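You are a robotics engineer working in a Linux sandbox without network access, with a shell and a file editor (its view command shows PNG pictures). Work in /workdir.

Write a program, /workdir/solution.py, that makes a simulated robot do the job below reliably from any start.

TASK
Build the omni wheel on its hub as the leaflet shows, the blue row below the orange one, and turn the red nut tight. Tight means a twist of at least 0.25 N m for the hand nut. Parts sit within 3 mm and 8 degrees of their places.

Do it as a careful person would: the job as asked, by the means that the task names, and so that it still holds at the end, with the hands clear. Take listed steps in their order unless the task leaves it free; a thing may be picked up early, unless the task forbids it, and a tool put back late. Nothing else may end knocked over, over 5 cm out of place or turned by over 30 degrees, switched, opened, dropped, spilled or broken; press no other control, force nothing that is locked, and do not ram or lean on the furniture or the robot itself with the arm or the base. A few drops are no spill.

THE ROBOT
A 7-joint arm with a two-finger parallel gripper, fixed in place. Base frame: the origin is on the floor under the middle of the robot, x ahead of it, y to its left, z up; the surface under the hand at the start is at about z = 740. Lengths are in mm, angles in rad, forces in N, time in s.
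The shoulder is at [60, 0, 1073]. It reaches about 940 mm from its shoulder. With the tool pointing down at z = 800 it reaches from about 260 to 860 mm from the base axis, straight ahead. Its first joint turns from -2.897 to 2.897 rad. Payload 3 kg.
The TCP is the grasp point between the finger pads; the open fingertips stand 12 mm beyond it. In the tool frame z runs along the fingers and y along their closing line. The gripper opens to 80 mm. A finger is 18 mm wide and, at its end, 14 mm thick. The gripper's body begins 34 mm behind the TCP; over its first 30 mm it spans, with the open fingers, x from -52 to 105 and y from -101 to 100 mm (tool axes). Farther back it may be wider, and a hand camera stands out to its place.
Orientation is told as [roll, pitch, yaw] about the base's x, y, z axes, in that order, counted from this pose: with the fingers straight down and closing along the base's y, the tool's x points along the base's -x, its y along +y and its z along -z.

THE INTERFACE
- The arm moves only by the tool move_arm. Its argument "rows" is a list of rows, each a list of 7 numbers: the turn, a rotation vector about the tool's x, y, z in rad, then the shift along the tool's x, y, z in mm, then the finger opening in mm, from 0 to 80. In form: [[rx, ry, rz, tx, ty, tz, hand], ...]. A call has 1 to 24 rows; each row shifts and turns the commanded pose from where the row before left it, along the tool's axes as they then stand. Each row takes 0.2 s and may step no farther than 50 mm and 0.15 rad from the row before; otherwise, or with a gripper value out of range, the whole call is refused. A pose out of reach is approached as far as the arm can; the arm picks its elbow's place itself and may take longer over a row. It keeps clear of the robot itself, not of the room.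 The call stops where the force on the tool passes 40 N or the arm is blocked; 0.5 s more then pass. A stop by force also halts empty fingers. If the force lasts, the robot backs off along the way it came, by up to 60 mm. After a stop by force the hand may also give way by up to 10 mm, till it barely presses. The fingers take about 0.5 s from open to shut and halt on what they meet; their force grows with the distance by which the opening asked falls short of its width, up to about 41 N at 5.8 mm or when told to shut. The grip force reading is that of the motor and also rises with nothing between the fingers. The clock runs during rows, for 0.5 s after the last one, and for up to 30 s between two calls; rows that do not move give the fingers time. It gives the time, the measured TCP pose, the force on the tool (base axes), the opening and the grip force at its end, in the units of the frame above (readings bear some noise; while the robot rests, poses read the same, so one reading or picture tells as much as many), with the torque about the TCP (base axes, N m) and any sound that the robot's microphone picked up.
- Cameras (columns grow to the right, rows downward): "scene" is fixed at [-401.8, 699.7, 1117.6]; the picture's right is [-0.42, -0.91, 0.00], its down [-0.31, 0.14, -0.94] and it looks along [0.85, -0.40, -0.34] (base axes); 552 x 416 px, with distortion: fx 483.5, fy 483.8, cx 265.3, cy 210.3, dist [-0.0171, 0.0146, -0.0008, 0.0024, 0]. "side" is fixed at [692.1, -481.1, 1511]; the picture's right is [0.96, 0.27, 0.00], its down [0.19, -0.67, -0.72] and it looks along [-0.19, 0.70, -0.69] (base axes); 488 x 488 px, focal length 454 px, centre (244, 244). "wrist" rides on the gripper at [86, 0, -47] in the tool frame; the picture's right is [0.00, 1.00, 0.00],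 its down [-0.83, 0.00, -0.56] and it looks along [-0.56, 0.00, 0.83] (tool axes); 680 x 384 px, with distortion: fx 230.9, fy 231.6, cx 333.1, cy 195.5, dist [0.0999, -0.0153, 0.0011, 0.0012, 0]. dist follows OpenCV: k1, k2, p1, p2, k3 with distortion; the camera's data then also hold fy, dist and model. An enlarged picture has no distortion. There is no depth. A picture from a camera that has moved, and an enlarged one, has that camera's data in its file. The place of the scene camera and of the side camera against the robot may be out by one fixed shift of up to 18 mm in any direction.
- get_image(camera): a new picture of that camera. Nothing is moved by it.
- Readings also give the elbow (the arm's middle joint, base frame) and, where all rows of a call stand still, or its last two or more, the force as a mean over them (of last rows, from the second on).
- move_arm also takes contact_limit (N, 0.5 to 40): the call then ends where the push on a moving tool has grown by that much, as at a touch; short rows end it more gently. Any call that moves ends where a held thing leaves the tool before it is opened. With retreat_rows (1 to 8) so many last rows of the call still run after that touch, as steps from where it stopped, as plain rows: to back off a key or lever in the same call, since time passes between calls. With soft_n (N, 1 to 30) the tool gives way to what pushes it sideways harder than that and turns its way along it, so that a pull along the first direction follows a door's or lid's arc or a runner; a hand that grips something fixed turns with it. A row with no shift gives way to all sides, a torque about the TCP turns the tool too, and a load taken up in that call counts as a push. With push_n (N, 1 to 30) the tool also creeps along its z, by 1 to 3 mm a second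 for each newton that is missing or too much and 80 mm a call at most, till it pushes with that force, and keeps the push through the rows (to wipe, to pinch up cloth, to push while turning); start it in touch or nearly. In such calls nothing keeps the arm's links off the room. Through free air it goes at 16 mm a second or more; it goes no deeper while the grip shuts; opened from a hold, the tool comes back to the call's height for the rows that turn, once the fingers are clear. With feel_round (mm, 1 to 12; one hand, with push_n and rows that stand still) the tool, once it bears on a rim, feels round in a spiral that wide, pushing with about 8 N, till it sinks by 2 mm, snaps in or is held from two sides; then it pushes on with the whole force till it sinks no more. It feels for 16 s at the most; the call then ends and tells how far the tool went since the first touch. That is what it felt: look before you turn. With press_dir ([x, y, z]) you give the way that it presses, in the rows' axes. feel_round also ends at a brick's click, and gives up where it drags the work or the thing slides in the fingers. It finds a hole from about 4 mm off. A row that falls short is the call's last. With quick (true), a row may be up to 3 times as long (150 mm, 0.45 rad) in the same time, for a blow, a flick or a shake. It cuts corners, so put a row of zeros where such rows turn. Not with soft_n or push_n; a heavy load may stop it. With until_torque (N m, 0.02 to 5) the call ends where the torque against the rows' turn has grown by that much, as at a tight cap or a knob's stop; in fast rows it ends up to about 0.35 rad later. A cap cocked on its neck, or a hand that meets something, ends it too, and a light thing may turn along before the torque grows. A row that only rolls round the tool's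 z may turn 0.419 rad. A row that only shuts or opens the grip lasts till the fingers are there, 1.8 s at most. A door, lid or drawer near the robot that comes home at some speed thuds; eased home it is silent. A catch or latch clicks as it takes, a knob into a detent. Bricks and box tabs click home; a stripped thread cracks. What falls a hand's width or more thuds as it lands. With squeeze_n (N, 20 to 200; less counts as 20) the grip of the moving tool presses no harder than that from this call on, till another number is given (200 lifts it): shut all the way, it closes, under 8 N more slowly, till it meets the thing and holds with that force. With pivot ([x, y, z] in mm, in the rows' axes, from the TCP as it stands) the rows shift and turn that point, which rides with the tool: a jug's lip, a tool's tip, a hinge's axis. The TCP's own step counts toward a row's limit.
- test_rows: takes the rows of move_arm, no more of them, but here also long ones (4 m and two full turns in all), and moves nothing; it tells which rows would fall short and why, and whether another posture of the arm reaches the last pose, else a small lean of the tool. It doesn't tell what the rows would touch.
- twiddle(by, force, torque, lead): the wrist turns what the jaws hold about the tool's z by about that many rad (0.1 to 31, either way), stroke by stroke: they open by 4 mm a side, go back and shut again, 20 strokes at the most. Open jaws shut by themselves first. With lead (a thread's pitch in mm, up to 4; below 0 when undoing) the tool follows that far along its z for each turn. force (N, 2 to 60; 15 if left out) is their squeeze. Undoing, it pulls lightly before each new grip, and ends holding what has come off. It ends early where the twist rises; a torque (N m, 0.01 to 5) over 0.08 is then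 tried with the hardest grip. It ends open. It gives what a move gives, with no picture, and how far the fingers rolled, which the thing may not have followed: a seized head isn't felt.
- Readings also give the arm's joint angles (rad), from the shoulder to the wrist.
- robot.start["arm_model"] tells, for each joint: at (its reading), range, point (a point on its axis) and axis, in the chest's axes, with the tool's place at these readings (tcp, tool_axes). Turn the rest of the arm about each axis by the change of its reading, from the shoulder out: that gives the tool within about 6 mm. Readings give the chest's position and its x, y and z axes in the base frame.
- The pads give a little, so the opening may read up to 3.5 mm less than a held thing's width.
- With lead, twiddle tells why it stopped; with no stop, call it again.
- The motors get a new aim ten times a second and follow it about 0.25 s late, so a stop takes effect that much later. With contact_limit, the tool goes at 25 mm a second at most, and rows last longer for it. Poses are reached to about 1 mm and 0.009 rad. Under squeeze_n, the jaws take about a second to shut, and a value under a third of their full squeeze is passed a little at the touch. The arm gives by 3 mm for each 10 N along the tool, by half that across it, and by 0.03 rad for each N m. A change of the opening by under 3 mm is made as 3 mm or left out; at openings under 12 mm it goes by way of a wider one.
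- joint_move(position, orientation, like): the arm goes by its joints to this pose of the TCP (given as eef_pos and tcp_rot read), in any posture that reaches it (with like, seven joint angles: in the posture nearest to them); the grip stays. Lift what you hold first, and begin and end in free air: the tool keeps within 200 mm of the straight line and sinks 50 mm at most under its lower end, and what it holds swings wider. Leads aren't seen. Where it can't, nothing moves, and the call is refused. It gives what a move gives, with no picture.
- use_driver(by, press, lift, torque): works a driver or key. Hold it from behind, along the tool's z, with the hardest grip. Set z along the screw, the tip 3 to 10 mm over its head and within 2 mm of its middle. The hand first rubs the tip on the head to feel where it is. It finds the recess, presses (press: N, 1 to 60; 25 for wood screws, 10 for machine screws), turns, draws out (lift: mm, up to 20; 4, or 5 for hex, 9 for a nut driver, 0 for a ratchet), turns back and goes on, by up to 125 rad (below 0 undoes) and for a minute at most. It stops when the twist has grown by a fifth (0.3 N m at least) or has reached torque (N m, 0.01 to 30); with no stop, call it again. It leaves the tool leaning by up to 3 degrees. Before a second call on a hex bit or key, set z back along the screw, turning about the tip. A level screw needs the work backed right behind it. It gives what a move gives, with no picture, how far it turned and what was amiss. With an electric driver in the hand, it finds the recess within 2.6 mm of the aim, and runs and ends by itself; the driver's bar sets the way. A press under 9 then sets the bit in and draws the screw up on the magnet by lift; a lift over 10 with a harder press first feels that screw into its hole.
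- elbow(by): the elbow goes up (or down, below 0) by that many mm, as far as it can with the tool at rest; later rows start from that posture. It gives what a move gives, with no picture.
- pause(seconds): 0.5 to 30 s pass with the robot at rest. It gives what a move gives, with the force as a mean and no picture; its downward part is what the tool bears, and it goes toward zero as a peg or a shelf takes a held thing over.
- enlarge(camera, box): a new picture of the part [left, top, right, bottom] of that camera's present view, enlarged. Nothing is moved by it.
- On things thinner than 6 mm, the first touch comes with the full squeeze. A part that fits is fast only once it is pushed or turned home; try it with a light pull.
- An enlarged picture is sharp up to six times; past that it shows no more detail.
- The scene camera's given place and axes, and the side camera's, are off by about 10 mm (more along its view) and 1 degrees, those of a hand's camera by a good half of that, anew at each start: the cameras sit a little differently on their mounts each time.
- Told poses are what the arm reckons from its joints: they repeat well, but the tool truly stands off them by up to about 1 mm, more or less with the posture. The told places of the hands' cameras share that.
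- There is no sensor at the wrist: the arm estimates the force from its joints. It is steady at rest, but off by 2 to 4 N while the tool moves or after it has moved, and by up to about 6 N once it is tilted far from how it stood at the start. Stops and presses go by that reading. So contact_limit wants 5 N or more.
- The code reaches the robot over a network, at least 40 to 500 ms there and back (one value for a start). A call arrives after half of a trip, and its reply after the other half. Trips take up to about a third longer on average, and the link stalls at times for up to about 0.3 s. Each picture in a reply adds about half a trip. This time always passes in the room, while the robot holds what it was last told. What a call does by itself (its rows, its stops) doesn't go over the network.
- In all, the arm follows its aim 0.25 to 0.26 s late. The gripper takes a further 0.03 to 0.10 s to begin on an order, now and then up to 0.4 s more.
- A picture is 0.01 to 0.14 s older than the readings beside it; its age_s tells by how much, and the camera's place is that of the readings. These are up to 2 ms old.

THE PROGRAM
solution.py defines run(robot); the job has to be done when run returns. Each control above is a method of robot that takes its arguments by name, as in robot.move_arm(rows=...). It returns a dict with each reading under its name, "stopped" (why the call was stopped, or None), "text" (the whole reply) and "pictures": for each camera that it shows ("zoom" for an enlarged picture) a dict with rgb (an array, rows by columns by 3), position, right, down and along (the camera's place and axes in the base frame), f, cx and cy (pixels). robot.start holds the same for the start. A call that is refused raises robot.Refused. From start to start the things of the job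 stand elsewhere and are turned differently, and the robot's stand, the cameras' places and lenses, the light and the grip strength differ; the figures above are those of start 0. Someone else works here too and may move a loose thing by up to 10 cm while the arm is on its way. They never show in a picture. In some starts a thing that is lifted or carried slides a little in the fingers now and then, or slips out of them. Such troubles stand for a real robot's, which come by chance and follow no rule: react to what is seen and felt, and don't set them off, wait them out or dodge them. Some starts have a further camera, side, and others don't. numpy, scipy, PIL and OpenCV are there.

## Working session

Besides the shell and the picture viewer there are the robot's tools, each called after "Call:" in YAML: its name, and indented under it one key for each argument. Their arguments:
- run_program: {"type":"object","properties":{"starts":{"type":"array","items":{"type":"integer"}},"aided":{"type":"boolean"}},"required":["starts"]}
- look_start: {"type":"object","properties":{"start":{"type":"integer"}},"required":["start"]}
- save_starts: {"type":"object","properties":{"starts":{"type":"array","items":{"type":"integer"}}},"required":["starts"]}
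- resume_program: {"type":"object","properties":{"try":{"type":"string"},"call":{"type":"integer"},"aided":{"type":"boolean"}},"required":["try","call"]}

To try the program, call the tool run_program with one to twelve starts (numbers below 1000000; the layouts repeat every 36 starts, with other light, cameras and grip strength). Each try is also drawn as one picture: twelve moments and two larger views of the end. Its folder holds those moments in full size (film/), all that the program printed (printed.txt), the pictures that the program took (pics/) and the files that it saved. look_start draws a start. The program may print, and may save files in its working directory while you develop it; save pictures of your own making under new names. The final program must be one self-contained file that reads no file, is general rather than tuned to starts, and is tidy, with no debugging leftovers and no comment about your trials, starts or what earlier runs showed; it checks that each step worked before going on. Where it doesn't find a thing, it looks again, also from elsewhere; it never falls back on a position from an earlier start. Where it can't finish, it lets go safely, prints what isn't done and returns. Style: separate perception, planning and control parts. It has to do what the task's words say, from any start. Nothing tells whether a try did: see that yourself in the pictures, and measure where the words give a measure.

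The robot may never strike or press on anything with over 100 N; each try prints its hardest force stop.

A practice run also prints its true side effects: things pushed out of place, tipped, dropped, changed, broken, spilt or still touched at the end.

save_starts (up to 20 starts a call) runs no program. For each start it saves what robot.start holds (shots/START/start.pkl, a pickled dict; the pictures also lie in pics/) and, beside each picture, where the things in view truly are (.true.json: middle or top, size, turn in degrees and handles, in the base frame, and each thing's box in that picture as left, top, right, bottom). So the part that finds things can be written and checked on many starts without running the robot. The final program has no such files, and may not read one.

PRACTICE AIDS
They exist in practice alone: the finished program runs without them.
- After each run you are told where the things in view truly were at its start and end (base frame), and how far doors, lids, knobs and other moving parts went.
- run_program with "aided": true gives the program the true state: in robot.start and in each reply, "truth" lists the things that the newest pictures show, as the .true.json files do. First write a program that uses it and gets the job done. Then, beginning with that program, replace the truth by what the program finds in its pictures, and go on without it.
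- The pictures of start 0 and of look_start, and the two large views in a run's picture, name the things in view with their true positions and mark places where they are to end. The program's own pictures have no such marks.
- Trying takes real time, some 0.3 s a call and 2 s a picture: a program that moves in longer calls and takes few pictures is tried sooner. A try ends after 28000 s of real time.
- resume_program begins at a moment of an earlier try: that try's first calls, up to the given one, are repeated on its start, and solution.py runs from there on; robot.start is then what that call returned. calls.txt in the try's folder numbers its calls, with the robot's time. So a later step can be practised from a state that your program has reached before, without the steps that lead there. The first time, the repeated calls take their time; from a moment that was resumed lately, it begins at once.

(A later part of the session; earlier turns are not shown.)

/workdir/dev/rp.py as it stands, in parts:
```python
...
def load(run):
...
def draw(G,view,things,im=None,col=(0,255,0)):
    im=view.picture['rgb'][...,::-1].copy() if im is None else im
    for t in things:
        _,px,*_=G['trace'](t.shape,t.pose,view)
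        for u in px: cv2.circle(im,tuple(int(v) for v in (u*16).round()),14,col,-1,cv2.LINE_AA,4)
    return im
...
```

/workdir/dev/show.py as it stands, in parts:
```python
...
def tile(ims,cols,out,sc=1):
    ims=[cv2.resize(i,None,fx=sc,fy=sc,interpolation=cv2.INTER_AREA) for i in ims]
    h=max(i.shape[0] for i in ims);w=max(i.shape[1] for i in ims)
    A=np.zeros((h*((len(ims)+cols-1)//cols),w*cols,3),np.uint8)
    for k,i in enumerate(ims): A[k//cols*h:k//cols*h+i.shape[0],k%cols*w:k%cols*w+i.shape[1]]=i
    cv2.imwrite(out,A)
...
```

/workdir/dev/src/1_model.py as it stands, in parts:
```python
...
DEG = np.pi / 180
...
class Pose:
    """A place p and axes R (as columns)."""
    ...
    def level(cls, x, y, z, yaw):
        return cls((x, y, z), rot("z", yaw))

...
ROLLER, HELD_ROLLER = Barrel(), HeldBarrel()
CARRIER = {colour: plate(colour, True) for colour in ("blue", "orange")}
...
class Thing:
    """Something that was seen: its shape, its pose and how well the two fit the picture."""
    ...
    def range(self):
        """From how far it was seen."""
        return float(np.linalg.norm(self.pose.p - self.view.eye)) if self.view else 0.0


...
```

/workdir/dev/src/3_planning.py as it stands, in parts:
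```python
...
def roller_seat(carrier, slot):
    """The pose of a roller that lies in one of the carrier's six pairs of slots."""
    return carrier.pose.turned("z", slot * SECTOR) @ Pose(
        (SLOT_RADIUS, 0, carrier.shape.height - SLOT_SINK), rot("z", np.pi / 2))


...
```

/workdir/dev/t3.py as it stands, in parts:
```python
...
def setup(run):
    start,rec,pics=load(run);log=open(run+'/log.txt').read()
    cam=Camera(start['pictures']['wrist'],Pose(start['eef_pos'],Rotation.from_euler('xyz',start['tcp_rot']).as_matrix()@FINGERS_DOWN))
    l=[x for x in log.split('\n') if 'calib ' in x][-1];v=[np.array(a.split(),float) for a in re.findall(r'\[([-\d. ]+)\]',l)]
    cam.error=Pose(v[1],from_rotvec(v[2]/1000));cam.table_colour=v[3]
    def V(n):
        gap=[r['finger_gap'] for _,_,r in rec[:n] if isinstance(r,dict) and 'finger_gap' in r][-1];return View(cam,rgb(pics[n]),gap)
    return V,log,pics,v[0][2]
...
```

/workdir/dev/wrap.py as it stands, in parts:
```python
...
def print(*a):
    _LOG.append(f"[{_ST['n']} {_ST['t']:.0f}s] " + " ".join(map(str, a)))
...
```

Call:
run_program:
  starts: [0,11,5,22]

```text
start 0: the program ran to its end; ended at 705 s after 442 calls; force stops 0; side effects: omni roller0 is still touched; picture: runs/014_start0/film.png
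truly, at the start (base frame, mm): slotted carrier middle [269.0, 333.0, 747.0], turned 56.0 degrees; wheel roller middle [589.0, 236.0, 751.0], turned 103.0 degrees; wheel roller middle [366.0, 241.0, 751.0], turned -105.0 degrees; wheel roller middle [602.0, 150.0, 755.0], turned -132.0 degrees; wheel roller middle [614.0, 421.0, 751.0], turned -173.0 degrees; wheel roller middle [899.0, 87.0, 751.0], turned -8.0 degrees; wheel roller middle [438.0, 225.0, 751.0], turned -134.0 degrees; plain cover middle [181.0, 559.0, 744.0], turned -69.0 degrees; slotted carrier middle [398.0, 482.0, 747.0], turned -46.0 degrees; wheel roller middle [372.0, 173.0, 751.0], turned -138.0 degrees; wheel roller middle [515.0, 26.0, 751.0], turned -65.0 degrees; wheel roller middle [632.0, -81.0, 751.0], turned 163.0 degrees; wheel roller middle [490.0, 83.0, 751.0], turned 33.0 degrees; wheel roller middle [808.0, 233.0, 751.0], turned 147.0 degrees; wheel roller middle [854.0, 13.0, 751.0], turned -89.0 degrees; plain cover middle [384.0, 723.0, 744.0], turned 144.0 degrees
truly, at the end (base frame, mm): slotted carrier middle [505.0, 307.0, 781.0], turned 15.0 degrees; wheel roller middle [568.0, 325.0, 864.0], turned -75.0 degrees; wheel roller middle [366.0, 241.0, 751.0], turned -105.0 degrees; wheel roller middle [726.0, 266.0, 751.0], turned -135.0 degrees; wheel roller middle [522.0, 370.0, 785.0], turned -15.0 degrees; wheel roller middle [899.0, 87.0, 751.0], turned -8.0 degrees; wheel roller middle [459.0, 353.0, 785.0], turned 45.0 degrees; plain cover middle [181.0, 559.0, 744.0], turned -69.0 degrees; slotted carrier middle [398.0, 482.0, 747.0], turned -46.0 degrees; wheel roller middle [372.0, 173.0, 751.0], turned -138.0 degrees; wheel roller middle [515.0, 26.0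, 751.0], turned -65.0 degrees; wheel roller middle [632.0, -81.0, 751.0], turned 163.0 degrees; wheel roller middle [490.0, 83.0, 751.0], turned 33.0 degrees; wheel roller middle [808.0, 233.0, 751.0], turned 147.0 degrees; wheel roller middle [854.0, 13.0, 751.0], turned -89.0 degrees; plain cover middle [384.0, 723.0, 744.0], turned 144.0 degrees
02 619s] Trying again: there is no clear way.
[403 622s] Trying again: there is no clear way.
[434 687s] Trying again: there is no clear way.
[436 691s] Trying again: there is no clear way.
[437 693s] Trying again: there is no clear way.
[438 696s] Trying again: there is no clear way.
[438 696s] Stopped at the blue row's rollers: it went wrong too often.
[439 698s] Trying again: there is no clear way.
[440 700s] Trying again: there is no clear way.
[441 702s] Trying again: there is no clear way.

start 11: the program ran to its end; ended at 1131 s after 849 calls; force stops 0; side effects: none; picture: runs/014_start11/film.png
truly, at the start (base frame, mm): slotted carrier middle [504.0, -16.0, 747.0], turned 96.0 degrees; wheel roller middle [885.0, -329.0, 751.0], turned 90.0 degrees; wheel roller middle [432.0, -353.0, 751.0], turned 108.0 degrees; wheel roller middle [738.0, -216.0, 751.0], turned 22.0 degrees; wheel roller middle [717.0, -30.0, 751.0], turned -110.0 degrees; wheel roller middle [559.0, -522.0, 751.0], turned 20.0 degrees; wheel roller middle [717.0, -363.0, 751.0], turned -165.0 degrees; plain cover middle [528.0, 388.0, 744.0], turned -23.0 degrees; slotted carrier middle [712.0, 184.0, 747.0], turned -92.0 degrees; wheel roller middle [626.0, -117.0, 752.0], turned -111.0 degrees; wheel roller middle [506.0, -216.0, 755.0], turned 47.0 degrees; wheel roller middle [708.0, -442.0, 751.0],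 turned -115.0 degrees; wheel roller middle [636.0, -458.0, 751.0], turned -137.0 degrees; wheel roller middle [745.0, -98.0, 751.0], turned 18.0 degrees; wheel roller middle [437.0, -239.0, 751.0], turned -1.0 degrees; plain cover middle [746.0, 397.0, 744.0], turned 149.0 degrees
truly, at the end (base frame, mm): slotted carrier middle [624.0, -40.0, 781.0], turned 90.0 degrees; wheel roller middle [885.0, -329.0, 751.0], turned 90.0 degrees; wheel roller middle [432.0, -353.0, 751.0], turned 108.0 degrees; wheel roller middle [738.0, -216.0, 751.0], turned 22.0 degrees; wheel roller middle [550.0, 223.0, 751.0], turned -89.0 degrees; wheel roller middle [559.0, -522.0, 751.0], turned 20.0 degrees; wheel roller middle [717.0, -363.0, 751.0], turned -165.0 degrees; plain cover middle [528.0, 388.0, 744.0], turned -23.0 degrees; slotted carrier middle [712.0, 184.0, 747.0], turned -92.0 degrees; wheel roller middle [548.0, 107.0, 751.0], turned -88.0 degrees; wheel roller middle [506.0, -216.0, 755.0], turned 47.0 degrees; wheel roller middle [708.0, -442.0, 751.0], turned -115.0 degrees; wheel roller middle [636.0, -458.0, 751.0], turned -137.0 degrees; wheel roller middle [680.0, -8.0, 785.0], turned -60.0 degrees; wheel roller middle [437.0, -239.0, 751.0], turned -1.0 degrees; plain cover middle [746.0, 397.0, 744.0], turned 149.0 degrees
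lear way.
[612 823s] Trying again: there is no clear way.
[673 903s] Trying again: there is no clear way.
[675 906s] Trying again: there is no clear way.
[676 908s] Trying again: there is no clear way.
[677 909s] Trying again: there is no clear way.
[725 976s] Trying again: a roller lies amiss on the wheel.
[783 1049s] Trying again: a roller lies amiss on the wheel.
[846 1128s] Trying again: a roller lies amiss on the wheel.
[849 1130s] Stopped at the blue row's rollers: it went wrong too often.

start 5: the program ran to its end; ended at 415 s after 508 calls; force stops 0; side effects: none; picture: runs/014_start5/film.png
truly, at the start (base frame, mm): slotted carrier middle [207.0, 327.0, 747.0], turned -94.0 degrees; wheel roller middle [336.0, 230.0, 751.0], turned 180.0 degrees; wheel roller middle [695.0, -154.0, 751.0], turned -71.0 degrees; wheel roller middle [619.0, 250.0, 751.0], turned 66.0 degrees; wheel roller middle [723.0, -9.0, 751.0], turned -161.0 degrees; wheel roller middle [508.0, -4.0, 751.0], turned 137.0 degrees; wheel roller middle [520.0, 247.0, 751.0], turned 49.0 degrees; plain cover middle [20.0, 468.0, 744.0], turned 30.0 degrees; slotted carrier middle [329.0, 482.0, 747.0], turned -50.0 degrees; wheel roller middle [427.0, 59.0, 751.0], turned -100.0 degrees; wheel roller middle [544.0, 365.0, 751.0], turned -149.0 degrees; wheel roller middle [317.0, 151.0, 751.0], turned -172.0 degrees; wheel roller middle [431.0, 180.0, 751.0], turned -87.0 degrees; wheel roller middle [484.0, 398.0, 751.0], turned 30.0 degrees; wheel roller middle [561.0, 300.0, 751.0], turned -27.0 degrees; plain cover middle [179.0, 649.0, 744.0], turned 140.0 degrees
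truly, at the end (base frame, mm): slotted carrier middle [435.0, 307.0, 781.0], turned -105.0 degrees; wheel roller middle [388.0, 353.0, 785.0], turned -135.0 degrees; wheel roller middle [695.0, -154.0, 751.0], turned -71.0 degrees; wheel roller middle [480.0, 262.0, 785.0], turned 45.0 degrees; wheel roller middle [723.0, -9.0, 751.0], turned -161.0 degrees; wheel roller middle [508.0, -4.0, 751.0], turned 137.0 degrees; wheel roller middle [167.0, 504.0, 751.0], turned 88.0 degrees; plain cover middle [20.0, 469.0, 744.0], turned 30.0 degrees; slotted carrier middle [329.0, 482.0, 747.0], turned -50.0 degrees; wheel roller middle [427.0, 59.0, 751.0], turned -100.0 degrees; wheel roller middle [452.0, 370.0, 785.0], turned 165.0 degrees; wheel roller middle [317.0, 151.0, 751.0], turned -172.0 degrees; wheel roller middle [371.0, 291.0, 785.0], turned -75.0 degrees; wheel roller middle [498.0, 325.0, 785.0], turned 105.0 degrees; wheel roller middle [418.0, 244.0, 785.0], turned -15.0 degrees; plain cover middle [179.0, 649.0, 744.0], turned 140.0 degrees
10 376s] Trying again: there is no clear way.
[311 378s] Trying again: there is no clear way.
[336 382s] Trying again: there is no clear way.
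[365 388s] Trying again: there is no clear way.
[393 393s] Trying again: there is no clear way.
[421 398s] Trying again: there is no clear way.
[449 403s] Trying again: there is no clear way.
[477 408s] Trying again: there is no clear way.
[505 413s] Trying again: there is no clear way.
[508 415s] Stopped at the blue row's rollers: it went wrong too often.

start 22: the program ran to its end; ended at 840 s after 562 calls; force stops 0; side effects: omni roller4 is still touched; picture: runs/014_start22/film.png
truly, at the start (base frame, mm): slotted carrier middle [193.0, 463.0, 747.0], turned -60.0 degrees; wheel roller middle [406.0, 113.0, 751.0], turned -67.0 degrees; wheel roller middle [513.0, 476.0, 751.0], turned 49.0 degrees; wheel roller middle [426.0, 297.0, 751.0], turned 17.0 degrees; wheel roller middle [535.0, 14.0, 751.0], turned -18.0 degrees; wheel roller middle [331.0, 224.0, 751.0], turned 120.0 degrees; wheel roller middle [674.0, 356.0, 751.0], turned 37.0 degrees; plain cover middle [-4.0, 654.0, 744.0], turned 7.0 degrees; slotted carrier middle [334.0, 599.0, 747.0], turned -37.0 degrees; wheel roller middle [342.0, 310.0, 751.0], turned -156.0 degrees; wheel roller middle [485.0, 81.0, 751.0], turned -164.0 degrees; wheel roller middle [781.0, 163.0, 751.0], turned 177.0 degrees; wheel roller middle [494.0, 383.0, 751.0], turned 67.0 degrees; wheel roller middle [294.0, 350.0, 751.0], turned 15.0 degrees; wheel roller middle [732.0, 199.0, 751.0], turned -152.0 degrees; plain cover middle [201.0, 742.0, 744.0], turned 44.0 degrees
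truly, at the end (base frame, mm): slotted carrier middle [388.0, 426.0, 788.0], turned -107.0 degrees; wheel roller middle [369.0, 364.0, 792.0], turned -17.0 degrees; wheel roller middle [409.0, 487.0, 792.0], turned -17.0 degrees; wheel roller middle [143.0, 598.0, 751.0], turned 45.0 degrees; wheel roller middle [535.0, 14.0, 751.0], turned -18.0 degrees; wheel roller middle [350.0, 467.0, 865.0], turned -131.0 degrees; wheel roller middle [326.0, 411.0, 792.0], turned 103.0 degrees; plain cover middle [-4.0, 654.0, 744.0], turned 7.0 degrees; slotted carrier middle [334.0, 599.0, 747.0], turned -37.0 degrees; wheel roller middle [432.0, 379.0, 792.0], turned -137.0 degrees; wheel roller middle [485.0, 81.0, 751.0], turned -164.0 degrees; wheel roller middle [781.0, 163.0, 751.0], turned 177.0 degrees; wheel roller middle [663.0, 99.0, 751.0], turned 45.0 degrees; wheel roller middle [451.0, 441.0, 792.0], turned 103.0 degrees; wheel roller middle [732.0, 199.0, 751.0], turned -152.0 degrees; plain cover middle [201.0, 742.0, 744.0], turned 44.0 degrees
ying again: there is no clear way.
[534 794s] Trying again: a roller lies amiss on the wheel.
[554 824s] Trying again: there is no clear way.
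[556 827s] Trying again: there is no clear way.
[557 829s] Trying again: there is no clear way.
[558 831s] Trying again: there is no clear way.
[558 831s] Stopped at the blue row's rollers: it went wrong too often.
[559 833s] Trying again: there is no clear way.
[560 835s] Trying again: there is no clear way.
[561 838s] Trying again: there is no clear way.
```

```bash
cd /workdir; sed -n 1,200p runs/014_start0/log.txt | cut -c1-175 | awk 'NR>4' | head -90
```

```text
[28 54s] calib 4 blueCarrier [268.7 332.9 740.8] yaw 56.1 tilt 0.0 q 0.00 err [ 1.4 -3.4 15. ] [7.8 2.  1.4] res 1.1 colour [179. 156. 123.]
[28 54s] leaflet [ 475.   621.3  740.8  787.5  317.3  740.8  581.9  731.2 1010.8]
[28 54s] rack [659.8 115.5 741.1] yaw 45.0 tilt 0.0 q 0.72
[32 62s] hub [505.7 307.7 774.7] yaw 15.2 tilt 0.0 q 0.99 | base [505.6 307.8 740.8] yaw 40.6 tilt 0.0 q 0.96
[35 67s] hub [505.5 307.8 774.7] yaw 15.1 tilt 0.0 q 0.99 | base [505.6 307.8 740.8] yaw 40.6 tilt 0.0 q 0.96
[44 87s] stock roller [614. 421. 752.] 0.97; roller [438. 225. 752.] 0.94; roller [589. 236. 752.] 0.92; orangeCarrier [398. 482. 740.] 0.83; roller [373. 174. 752.] 0.96; rol
[44 87s] STEP 1 making room round the hub cpu 23
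[50 96s]  measured False roller [437.5 224.6 751.8] yaw 46.2 tilt 0.2 q 0.96 fit 0.00
[53 99s]  gone
[59 107s]  measured roller [614.  420.7 751.8] yaw 6.8 tilt 0.4 q 0.83
[63 114s]  picked final=True gap 19.4 open 34 tilt 8 hand [ 0.  -1.2  8.4] yaw 180
[69 128s]  released roller [646.4 345.8 751.7] yaw 179.8 tilt 0.2 q 0.00
[78 138s]  measured roller [601.9 149.5 755.8] yaw 47.2 tilt 0.7 q 0.68
[82 146s]  picked final=False gap 49.0 open 62 tilt 1 hand [0. 0. 6.] yaw -90
[87 154s]  released roller [726.3 265.7 751.8] yaw 45.1 tilt 0.2 q 0.00
[90 156s] STEP 2 the blue carrier cpu 32
[96 165s]  measured blueCarrier [268.9 332.9 741. ] yaw 56.1 tilt 0.1 q 0.89
[101 174s]  picked final=True gap 57.4 open 74 tilt 0 hand [ 0.  0. 16.] yaw -90
[102 174s]   held [ 0.2  0.  15.2] moved [ 0.7  0.  -0.7] turn [-0.1  0.2  0.1] q 0.83
[105 178s]   held [ 0.2  0.  15.2] moved [-0.1 -0.  -0. ] turn [ 0.  -0.1 -0. ] q 0.78
[109 187s]  released blueCarrier [506.5 307.4 790.1] yaw 15.2 tilt 0.2 q 0.00
[115 192s] ONHUB blueCarrier [505.7 307.5 774.6] yaw 14.8 tilt 0.1 q 0.86 dz -0.1 dyaw -0.3
[115 192s] STEP 3 the blue row's rollers cpu 34
[121 199s]  measured roller [588.8 235.5 751.8] yaw 103.6 tilt 0.3 q 0.92
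[125 206s]  picked final=True gap 20.0 open 34 tilt 10 hand [-1.   0.   5.9] yaw 180
[126 206s]   held [1.3 0.1 5. ] moved [ 1.1  0.1 -0.2] turn [-0.   0.6 -0.1] q 0.97
[129 210s]   held [1.  0.1 8.6] moved [-0.2  0.   3.6] turn [-0.   2.9 -0.1] q 0.92
[129 210s]   carrier [505.6 307.3 775.1] 14.75 q 0.92
[132 213s]   inslots True off [ 1.4 -0.5  1.3] axle [-0.5  0.4] q 0.78 kin [ 1.2 -0.6  1.3]
[134 217s]  released roller [570.  325.  787.4] yaw 104.3 tilt 23.8 q 0.00
[135 217s]   carrier [504.9 306.8 775. ] 15.03 q 0.89
[135 217s] SEAT False off [-0.2 -1.4  2.4] axle [-5.7  7. ] q 0.73
[135 217s] Trying again: the roller isn't in its slots.
[145 228s]   carrier [505.5 307.2 774.3] 15.08 q 0.92
[145 228s] SEAT False off [-0.5 -1.3  3.2] axle [-1.5 16.1] q 0.93
[145 228s] SEAT False off [-0.5  7.1 14. ] axle [-2.8 -9.2] q 0.21
[145 228s] SEAT False off [-0.1  9.2 16.8] axle [ 0.9 -0.7] q 0.38
[145 228s] SEAT False off [ 2.2  9.3 -0.3] axle [13.6  5.7] q 0.16
[145 228s] SEAT False off [ 0.2  8.6 16.4] axle [-0.5  2.1] q 0.22
[145 228s] SEAT False off [ 0.6  9.2 16.9] axle [1.3 3. ] q 0.32
[145 228s] strays roller [570.1 324.2 788.8] yaw 103.0 tilt 15.4 q 0.84
[151 238s]  measured roller [570.3 323.8 788.4] yaw 99.4 tilt 6.8 q 0.70
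[155 245s]  picked final=True gap 19.4 open 34 tilt 23 hand [ 0.  -3.2  7.9] yaw 180
[155 245s] Trying again: there is no clear way.
[157 249s] Trying again: there is no clear way.
[158 251s] Trying again: there is no clear way.
[159 253s] Trying again: there is no clear way.
[165 259s]   carrier [505.2 307.2 774.2] 15.21 q 0.92
[165 259s] SEAT False off [-0.3  3.4  4.1] axle [-7.2 -6.6] q 0.79
[165 259s] SEAT False off [ 3.2  8.5 -1.7] axle [12.2 -1.8] q 0.07
[165 259s] SEAT False off [0.4 7.8 7.9] axle [ 5.3 13.9] q 0.26
[165 259s] SEAT False off [ 0.4  9.4 17. ] axle [2.1 3.7] q 0.23
[165 259s] SEAT False off [-0.5  9.1 16.4] axle [-2.8 -2.2] q 0.26
[165 259s] SEAT False off [ 0.3  9.2 17.1] axle [-0.8  2.5] q 0.34
[165 259s] strays roller [565.1 322.6 790.2] yaw 102.5 tilt 7.6 q 0.83
[171 269s]  measured roller [564.9 322.3 790.6] yaw 99.8 tilt 0.3 q 0.73
[175 276s]  picked final=True gap 20.0 open 34 tilt 22 hand [ 0.  -2.2  5.6] yaw 180
[175 276s] Trying again: there is no clear way.
[177 280s] Trying again: there is no clear way.
[178 282s] Trying again: there is no clear way.
[179 284s] Trying again: there is no clear way.
[185 290s]   carrier [505.  307.3 774.3] 15.21 q 0.97
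[185 290s] SEAT False off [-0.4 16.   0.9] axle [-19.6   5.4] q 0.08
[185 290s] SEAT False off [ 2.7  7.9 -0.4] axle [14.2  5.8] q 0.06
[185 290s] SEAT False off [-0.2  9.3 16. ] axle [ 1.1 -1.8] q 0.37
[185 290s] SEAT False off [ 0.4  8.8 17.2] axle [1.5 4.3] q 0.22
[185 290s] SEAT False off [ 0.1  8.8 16.1] axle [-1.4  2.5] q 0.22
[185 290s] SEAT False off [-2.5  5.   0.3] axle [-0.7 -6.2] q 0.23
[185 290s] strays roller [556.4 321.6 790.8] yaw 97.6 tilt 7.1 q 0.80
[188 296s]  gone
[194 303s]   carrier [505.3 307.4 774.3] 15.21 q 0.96
[194 303s] SEAT False off [-1.8 -1.3  4.5] axle [-5.1 -8. ] q 0.09
[194 303s] SEAT False off [-0.4  8.8 17.2] axle [ 0.6 -3.9] q 0.23
[194 303s] SEAT False off [ 2.1  9.  -3.7] axle [13.4  7. ] q 0.13
[194 303s] SEAT False off [ 0.6  9.3 17. ] axle [2.2 5.5] q 0.23
[194 303s] SEAT False off [ 0.   8.7 16.6] axle [-1.7  2.1] q 0.21
[194 303s] SEAT False off [-0.1  9.1 17.1] axle [-0.3 -0.8] q 0.33
[194 303s] strays roller [557.1 322.3 789.3] yaw 98.6 tilt 3.9 q 0.80
[200 313s]  measured roller [556.4 321.1 791.2] yaw 99.6 tilt 0.0 q 0.50
[203 315s]  measured roller [556.5 321.2 791. ] yaw 100.3 tilt 1.3 q 0.51
[207 323s]  picked final=True gap 19.7 open 34 tilt 22 hand [ 0.  -2.2  5.6] yaw 180
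[207 323s] Trying again: there is no clear way.
[209 327s] Trying again: there is no clear way.
[210 329s] Trying again: there is no clear way.
[211 331s] Trying again: there is no clear way.
[217 337s]   carrier [505.5 307.  774.2] 15.15 q 0.96
[217 337s] SEAT False off [-0.1 -0.6 -0.7] axle [-2.5 -7.4] q 0.79
[217 337s] SEAT False off [-0.8 11.  16. ] axle [-1.9 -4.9] q 0.22
[217 337s] SEAT False off [ 1.1 10.4 -2.4] axle [15.  13.8] q 0.16
[217 337s] SEAT False off [ 0.7 11.   2.1] axle [13.8 15.3] q 0.17
```

```bash
cd /workdir && python dev/rp.py runs/014_start0 3 0.9 126 129 132 135 139-145; grep -v "SEAT False\|Trying" runs/014_start5/log.txt | cut -c1-150 | sed -n 9,75p
```

```text
[36 58s] hub [434.8 308.1 774.8] yaw 15.2 tilt 0.0 q 1.00 | base [436.2 306.  740.8] yaw 40.6 tilt 0.0 q 0.92
[45 75s] stock roller [521. 248. 752.] 0.97; roller [544. 366. 752.] 0.96; roller [484. 399. 752.] 0.94; roller [337. 229. 752.] 0.94; roller [619. 25
[45 75s] STEP 1 making room round the hub cpu 24
[51 84s]  measured roller [520.8 248.3 751.9] yaw 51.0 tilt 2.0 q 0.83
[55 90s]  picked final=False gap 48.5 open 62 tilt 2 hand [0. 0. 6.] yaw -90
[60 98s]  released roller [166.4 503.3 752.2] yaw 90.1 tilt 0.0 q 0.00
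[63 100s] STEP 2 the blue carrier cpu 28
[69 105s]  measured blueCarrier [207.4 327.3 741.5] yaw 26.3 tilt 0.1 q 0.86
[73 111s]  picked final=True gap 57.5 open 74 tilt 0 hand [ 0.  0. 16.] yaw -30
[74 111s]   held [ 0.3  0.4 16. ] moved [ 0.2  0.4 -0.4] turn [-0.2  0.   0.1] q 0.80
[76 114s]   stop: stopped in row 4: the held thing left the tool; the commanded pose is now the measured one [258.4, 323.4, 875.9] [-1.3, 1.3, -1.2] 0
[86 121s]  measured blueCarrier [207.9 330.8 741.5] yaw 25.9 tilt 0.1 q 0.88
[90 127s]  picked final=True gap 57.5 open 74 tilt 0 hand [ 0.  0. 16.] yaw -30
[91 127s]   held [ 0.5  0.4 15.4] moved [ 0.2  0.4 -0.3] turn [-0.2 -0.1 -0.1] q 0.80
[94 131s]   held [ 0.5  0.4 15.5] moved [-0.1  0.   0. ] turn [ 0. -0. -0.] q 0.77
[98 139s]  released blueCarrier [434.9 307.7 789.8] yaw 15.2 tilt 0.2 q 0.00
[104 144s] ONHUB blueCarrier [434.8 308.4 775.1] yaw 17.1 tilt 0.2 q 0.84 dz 0.3 dyaw 1.9
[104 144s] STEP 3 the blue row's rollers cpu 35
[110 148s]  measured roller [484.1 398.8 751.9] yaw 30.7 tilt 0.8 q 0.70
[114 154s]  picked final=True gap 20.0 open 34 tilt 9 hand [1.  0.  5.9] yaw 180
[115 154s]   held [1.1 0.3 5.3] moved [ 1.2  0.3 -0.8] turn [ 0.   1.5 -0.3] q 0.77
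[118 158s]   held [0.9 0.3 5.6] moved [-0.2  0.   0.2] turn [ 0.1 -0.  -0. ] q 0.89
[118 158s]   carrier [435.  307.5 775.9] 17.47 q 0.82
[121 161s]   inslots True off [0.6 0.2 0. ] axle [-0.4  1. ] q 0.53 kin [0.5 0.  0.2]
[123 164s]  released roller [497.4 327.1 787. ] yaw 107.5 tilt 20.1 q 0.00
[124 164s]   carrier [434.3 307.5 775.6] 17.73 q 0.95
[124 164s] SEAT True off [ 1.3  0.2 -0.8] axle [-1.1  1.6] q 0.63
[130 169s]  measured roller [543.8 365.8 751.9] yaw 31.1 tilt 0.8 q 0.79
[134 175s]  picked final=True gap 20.0 open 34 tilt 9 hand [1.  0.  5.9] yaw 180
[135 175s]   held [1.  0.3 4.8] moved [ 1.1  0.3 -0.8] turn [ 0.   1.5 -0.2] q 0.90
[138 178s]   held [0.7 0.3 5. ] moved [-0.2 -0.   0.2] turn [-0. -0. -0.] q 0.77
[138 178s]   carrier [435.1 307.6 775.5] 17.83 q 0.90
[141 180s]   inslots True off [-0.4  0.1 -0.2] axle [-0.3  1.1] q 0.57 kin [-0.1  0.1  0.2]
[143 183s]  released roller [449.2 371.7 786.5] yaw -12.2 tilt 19.9 q 0.00
[144 183s]   carrier [435.1 307.2 775.2] 17.87 q 0.91
[144 183s] SEAT True off [-1.   0.2 -0.4] axle [ 0.6 -1.8] q 0.68
[150 188s]  measured roller [336.1 230.3 751.7] yaw 0.2 tilt 0.2 q 0.61
[154 193s]  picked final=True gap 20.0 open 34 tilt 10 hand [-1.   0.   5.9] yaw 180
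[155 193s]   held [0.5 0.3 4.8] moved [ 0.7  0.3 -0.5] turn [ 0.   0.4 -0. ] q 0.86
[158 196s]   held [0.8 0.2 4.6] moved [ 0.3 -0.1 -0.2] turn [-0.   0.2 -0. ] q 0.89
[158 196s]   carrier [435.  307.4 775.4] 17.75 q 0.89
[161 199s]   inslots False off [-1.9 -1.4  1.8] axle [-0.7  1.1] q 0.77 kin [-0.9 -1.4  2.2]
[163 202s]  released roller [386.  352.9 788.5] yaw 48.0 tilt 19.8 q 0.00
[164 202s]   carrier [435.2 307.7 775.3] 15.48 q 0.86
[164 202s] SEAT True off [-1.   0.1 -1. ] axle [ 0.  -1.4] q 0.69
[170 207s]  measured roller [431.3 180.6 751.9] yaw 93.6 tilt 0.8 q 0.72
[174 213s]  picked final=True gap 20.0 open 34 tilt 11 hand [-1.   0.   5.9] yaw 180
[175 213s]   held [0.5 0.3 5.4] moved [ 1.4  0.3 -0.5] turn [-0.   1.4  0. ] q 0.72
[178 215s]   held [1.2 0.2 6.6] moved [ 0.7 -0.1  1.2] turn [-0.  -0.1 -0.1] q 0.92
[178 215s]   carrier [435.4 307.7 776. ] 15.44 q 0.97
[181 218s]   inslots False off [-1.5  0.3  0.2] axle [-0.5  2.5] q 0.37 kin [-0.2  0.4  0.9]
[183 220s]  released roller [372.4 289.9 787.6] yaw 105.5 tilt 17.0 q 0.00
[184 220s]   carrier [435.3 307.8 775.9] 15.20 q 0.94
[184 220s] SEAT True off [-2.2  0.2 -0.5] axle [0.  0.9] q 0.64
[190 225s]  measured roller [560.9 299.6 751.8] yaw 152.7 tilt 0.9 q 0.81
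[194 231s]  picked final=True gap 20.0 open 34 tilt 11 hand [-1.   0.   5.9] yaw 180
[195 231s]   held [1.2 0.4 4.9] moved [ 1.4  0.4 -0.7] turn [-0.1  1.5 -0.4] q 0.71
[198 233s]   held [1.5 0.3 4.6] moved [ 0.3 -0.2 -0.3] turn [ 0.  -0.1  0.3] q 0.96
[198 233s]   carrier [435.1 308.  776. ] 15.25 q 0.78
[202 237s]   inslots False off [-3.7  0.3  0.6] axle [-1.5 -1.3] q 0.58 kin [-0.1  0.   1. ]
[204 239s]  released roller [418.8 243.9 787.2] yaw 165.3 tilt 24.2 q 0.00
[205 239s]   carrier [435.1 308.6 776. ] 14.81 q 0.88
[205 239s] SEAT True off [-1.   0.3 -0.4] axle [ 0.3 -1.1] q 0.71
[211 245s]  measured roller [618.7 250.8 751.7] yaw 66.4 tilt 5.4 q 0.82
[215 251s]  picked final=True gap 20.0 open 34 tilt 6 hand [0. 0. 6.] yaw 180
[216 251s]   held [1.7 0.3 3.7] moved [ 1.9  0.3 -1.7] turn [-0.1  2.8 -0.8] q 0.99
[219 253s]   held [1.6 0.2 3.9] moved [-0.1 -0.   0.1] turn [-0.   0.2 -0.1] q 0.96
```

View /workdir/dev/m.png

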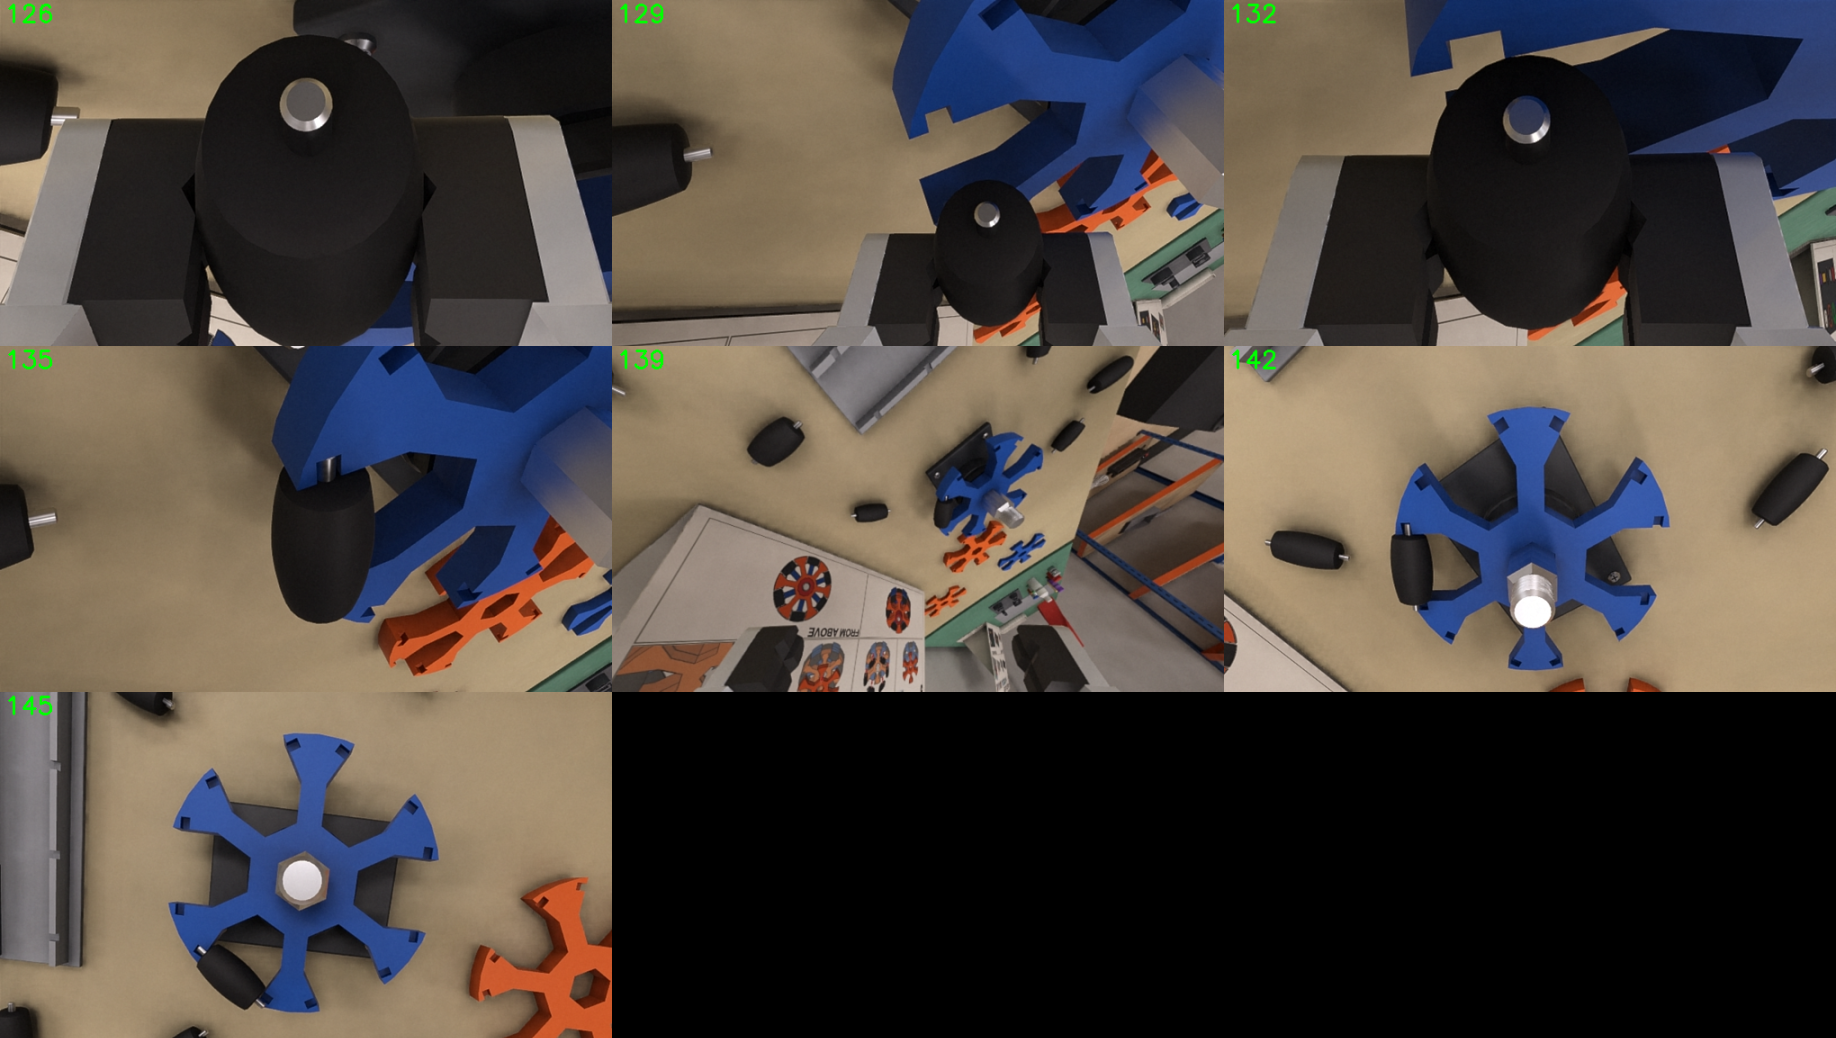

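```bash
cd /workdir && cat > dev/t13.py <<'EOF'
import sys;sys.path.insert(0,'dev');from t3 import *
np.set_printoptions(precision=2,suppress=True,linewidth=200)
run='runs/014_start0';V,log,pics,tb=setup(run);start,rec,_=load(run)
car=Thing(CARRIER['blue'],Pose.level(505.6,307.3,775.1,14.75*DEG))
for i in range(126,135):
    n,k,r=rec[i];print(i+1,n,r.get('t'),r.get('eef_pos'),r.get('tcp_rot'),r.get('ft_force'),r.get('stopped'),[ (p['position'],p.get('age_s')) for p in r.get('pictures',{}).values()], {a:b for a,b in k.items() if a!='rows'}, np.array(k.get('rows',[[0]*7]))[:,3:].tolist() if i in(129,130) else '')
ims=[draw(G,V(n),[car,Thing(ROLLER,roller_seat(car,0))]) for n in (129,132,135)]
tile(ims,3,'dev/m.png',1)
EOF
python dev/t13.py | cut -c1-420
```

```text
127 test_rows None None None None None [] {} 
128 move_arm 209.5 [570.7, 325.5, 816.5] [0.426, -0.169, 1.749] [0.8, 0.8, 0.0] None [] {} 
129 enlarge None None None None None [(array([606.3, 239.1, 844.5]), 0.112)] {'camera': 'wrist', 'box': [190, 163, 377, 384]} 
130 move_arm 211.4 [572.4, 324.7, 807.2] [0.429, -0.218, 1.724] [0.1, -0.3, -0.2] None [] {} [[2.9829617506268846, -4.779956089907955, 7.084999332421489, 0.0], [0.0, 0.0, 0.0, 0.0]]
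131 move_arm 213.1 [573.7, 324.9, 795.2] [0.426, -0.22, 1.721] [3.2, 1.7, 1.2] None [] {'contact_limit': 15.0} [[0.960655114571864, -1.837371121915055, 3.9938964822838443, 0.0], [0.960655114571864, -1.8373711219150834, 3.9938964822838443, 0.0], [0.960655114571864, -1.8373711219151119, 3.993896482283958, 0.0], [0.0, 0.0, 0.0, 0.0]]
132 enlarge None None None None None [(array([606.6, 235.9, 818.8]), 0.091)] {'camera': 'wrist', 'box': [283, 255, 374, 376]} 
133 move_arm 215.1 [572.0, 324.5, 793.1] [0.433, -0.213, 1.729] [0.1, -0.1, -1.0] None [] {} 
134 move_arm 217.1 [592.2, 318.0, 834.1] [0.433, -0.211, 1.729] [0.6, 0.9, -0.2] None [] {} 
135 enlarge None None None None None [(array([626.2, 229.8, 858.1]), 0.122)] {'camera': 'wrist', 'box': [256, 149, 386, 304]} 
```

View /workdir/dev/m.png

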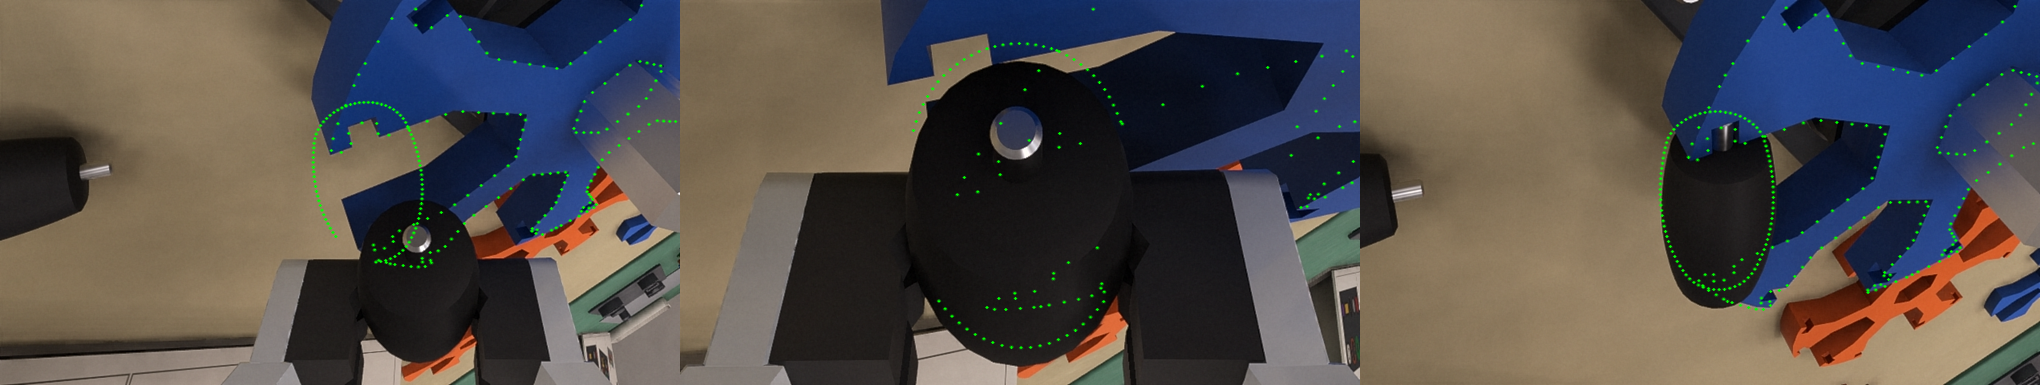

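```bash
cd /workdir && cat > dev/t13.py <<'EOF'
import sys;sys.path.insert(0,'dev');from t3 import *
np.set_printoptions(precision=2,suppress=True,linewidth=200)
ims=[]
for run in ('runs/014_start5','runs/014_start22','runs/014_start11'):
  V,log,pics,tb=setup(run);start,rec,_=load(run)
  for m in list(re.finditer(r'carrier \[([-\d. ]+)\] ([-\d.]+) q.*\n(?:.*stop.*\n)?\[(\d+) .*inslots',log))[:4]:
    car=Thing(CARRIER['blue'],Pose.level(*np.array(m[1].split(),float),float(m[2])*DEG));n=int(m[3])
    print(run,n,pics[n]['age_s'],rec[n-2][2]['t']-rec[n-3][2]['t'],rec[n-2][2]['ft_force'],rec[n-2][2]['eef_pos'],rec[n][2]['eef_pos'])
    ims.append(draw(G,V(n),[car]))
tile(ims,4,'dev/m.png',.7)
EOF
python dev/t13.py | cut -c1-420
```

```text
runs/014_start5 121 0.112 1.4000000000000057 [1.2, -0.1, -1.6] [498.9, 329.3, 791.9] [498.9, 329.2, 791.9]
runs/014_start5 141 0.084 1.3999999999999773 [0.5, 0.6, -1.9] [450.9, 372.7, 791.1] [450.9, 372.7, 791.2]
runs/014_start5 161 0.104 1.4000000000000057 [-1.3, 5.0, 1.8] [384.9, 353.8, 792.9] [386.1, 352.5, 791.6]
runs/014_start5 181 0.107 1.299999999999983 [-1.3, 0.3, 0.3] [370.7, 289.3, 794.0] [370.7, 289.2, 794.0]
runs/014_start22 123 0.032 1.5 [0.0, -1.3, 2.1] [448.1, 365.1, 791.3] [447.1, 366.2, 790.9]
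runs/014_start22 143 0.051 1.5 [-1.7, -0.5, 0.1] [464.1, 430.7, 791.7] [464.0, 431.4, 791.6]
runs/014_start22 163 0.027 1.5 [-0.5, 0.6, 1.1] [417.2, 478.2, 791.8] [417.2, 478.2, 791.8]
runs/014_start22 183 0.046 1.5 [-1.8, 0.9, 2.2] [349.0, 460.8, 793.1] [349.4, 460.3, 791.9]
runs/014_start11 152 0.09 1.5 [-1.3, 1.7, 1.2] [683.9, -7.8, 791.3] [683.8, -7.7, 791.3]
```

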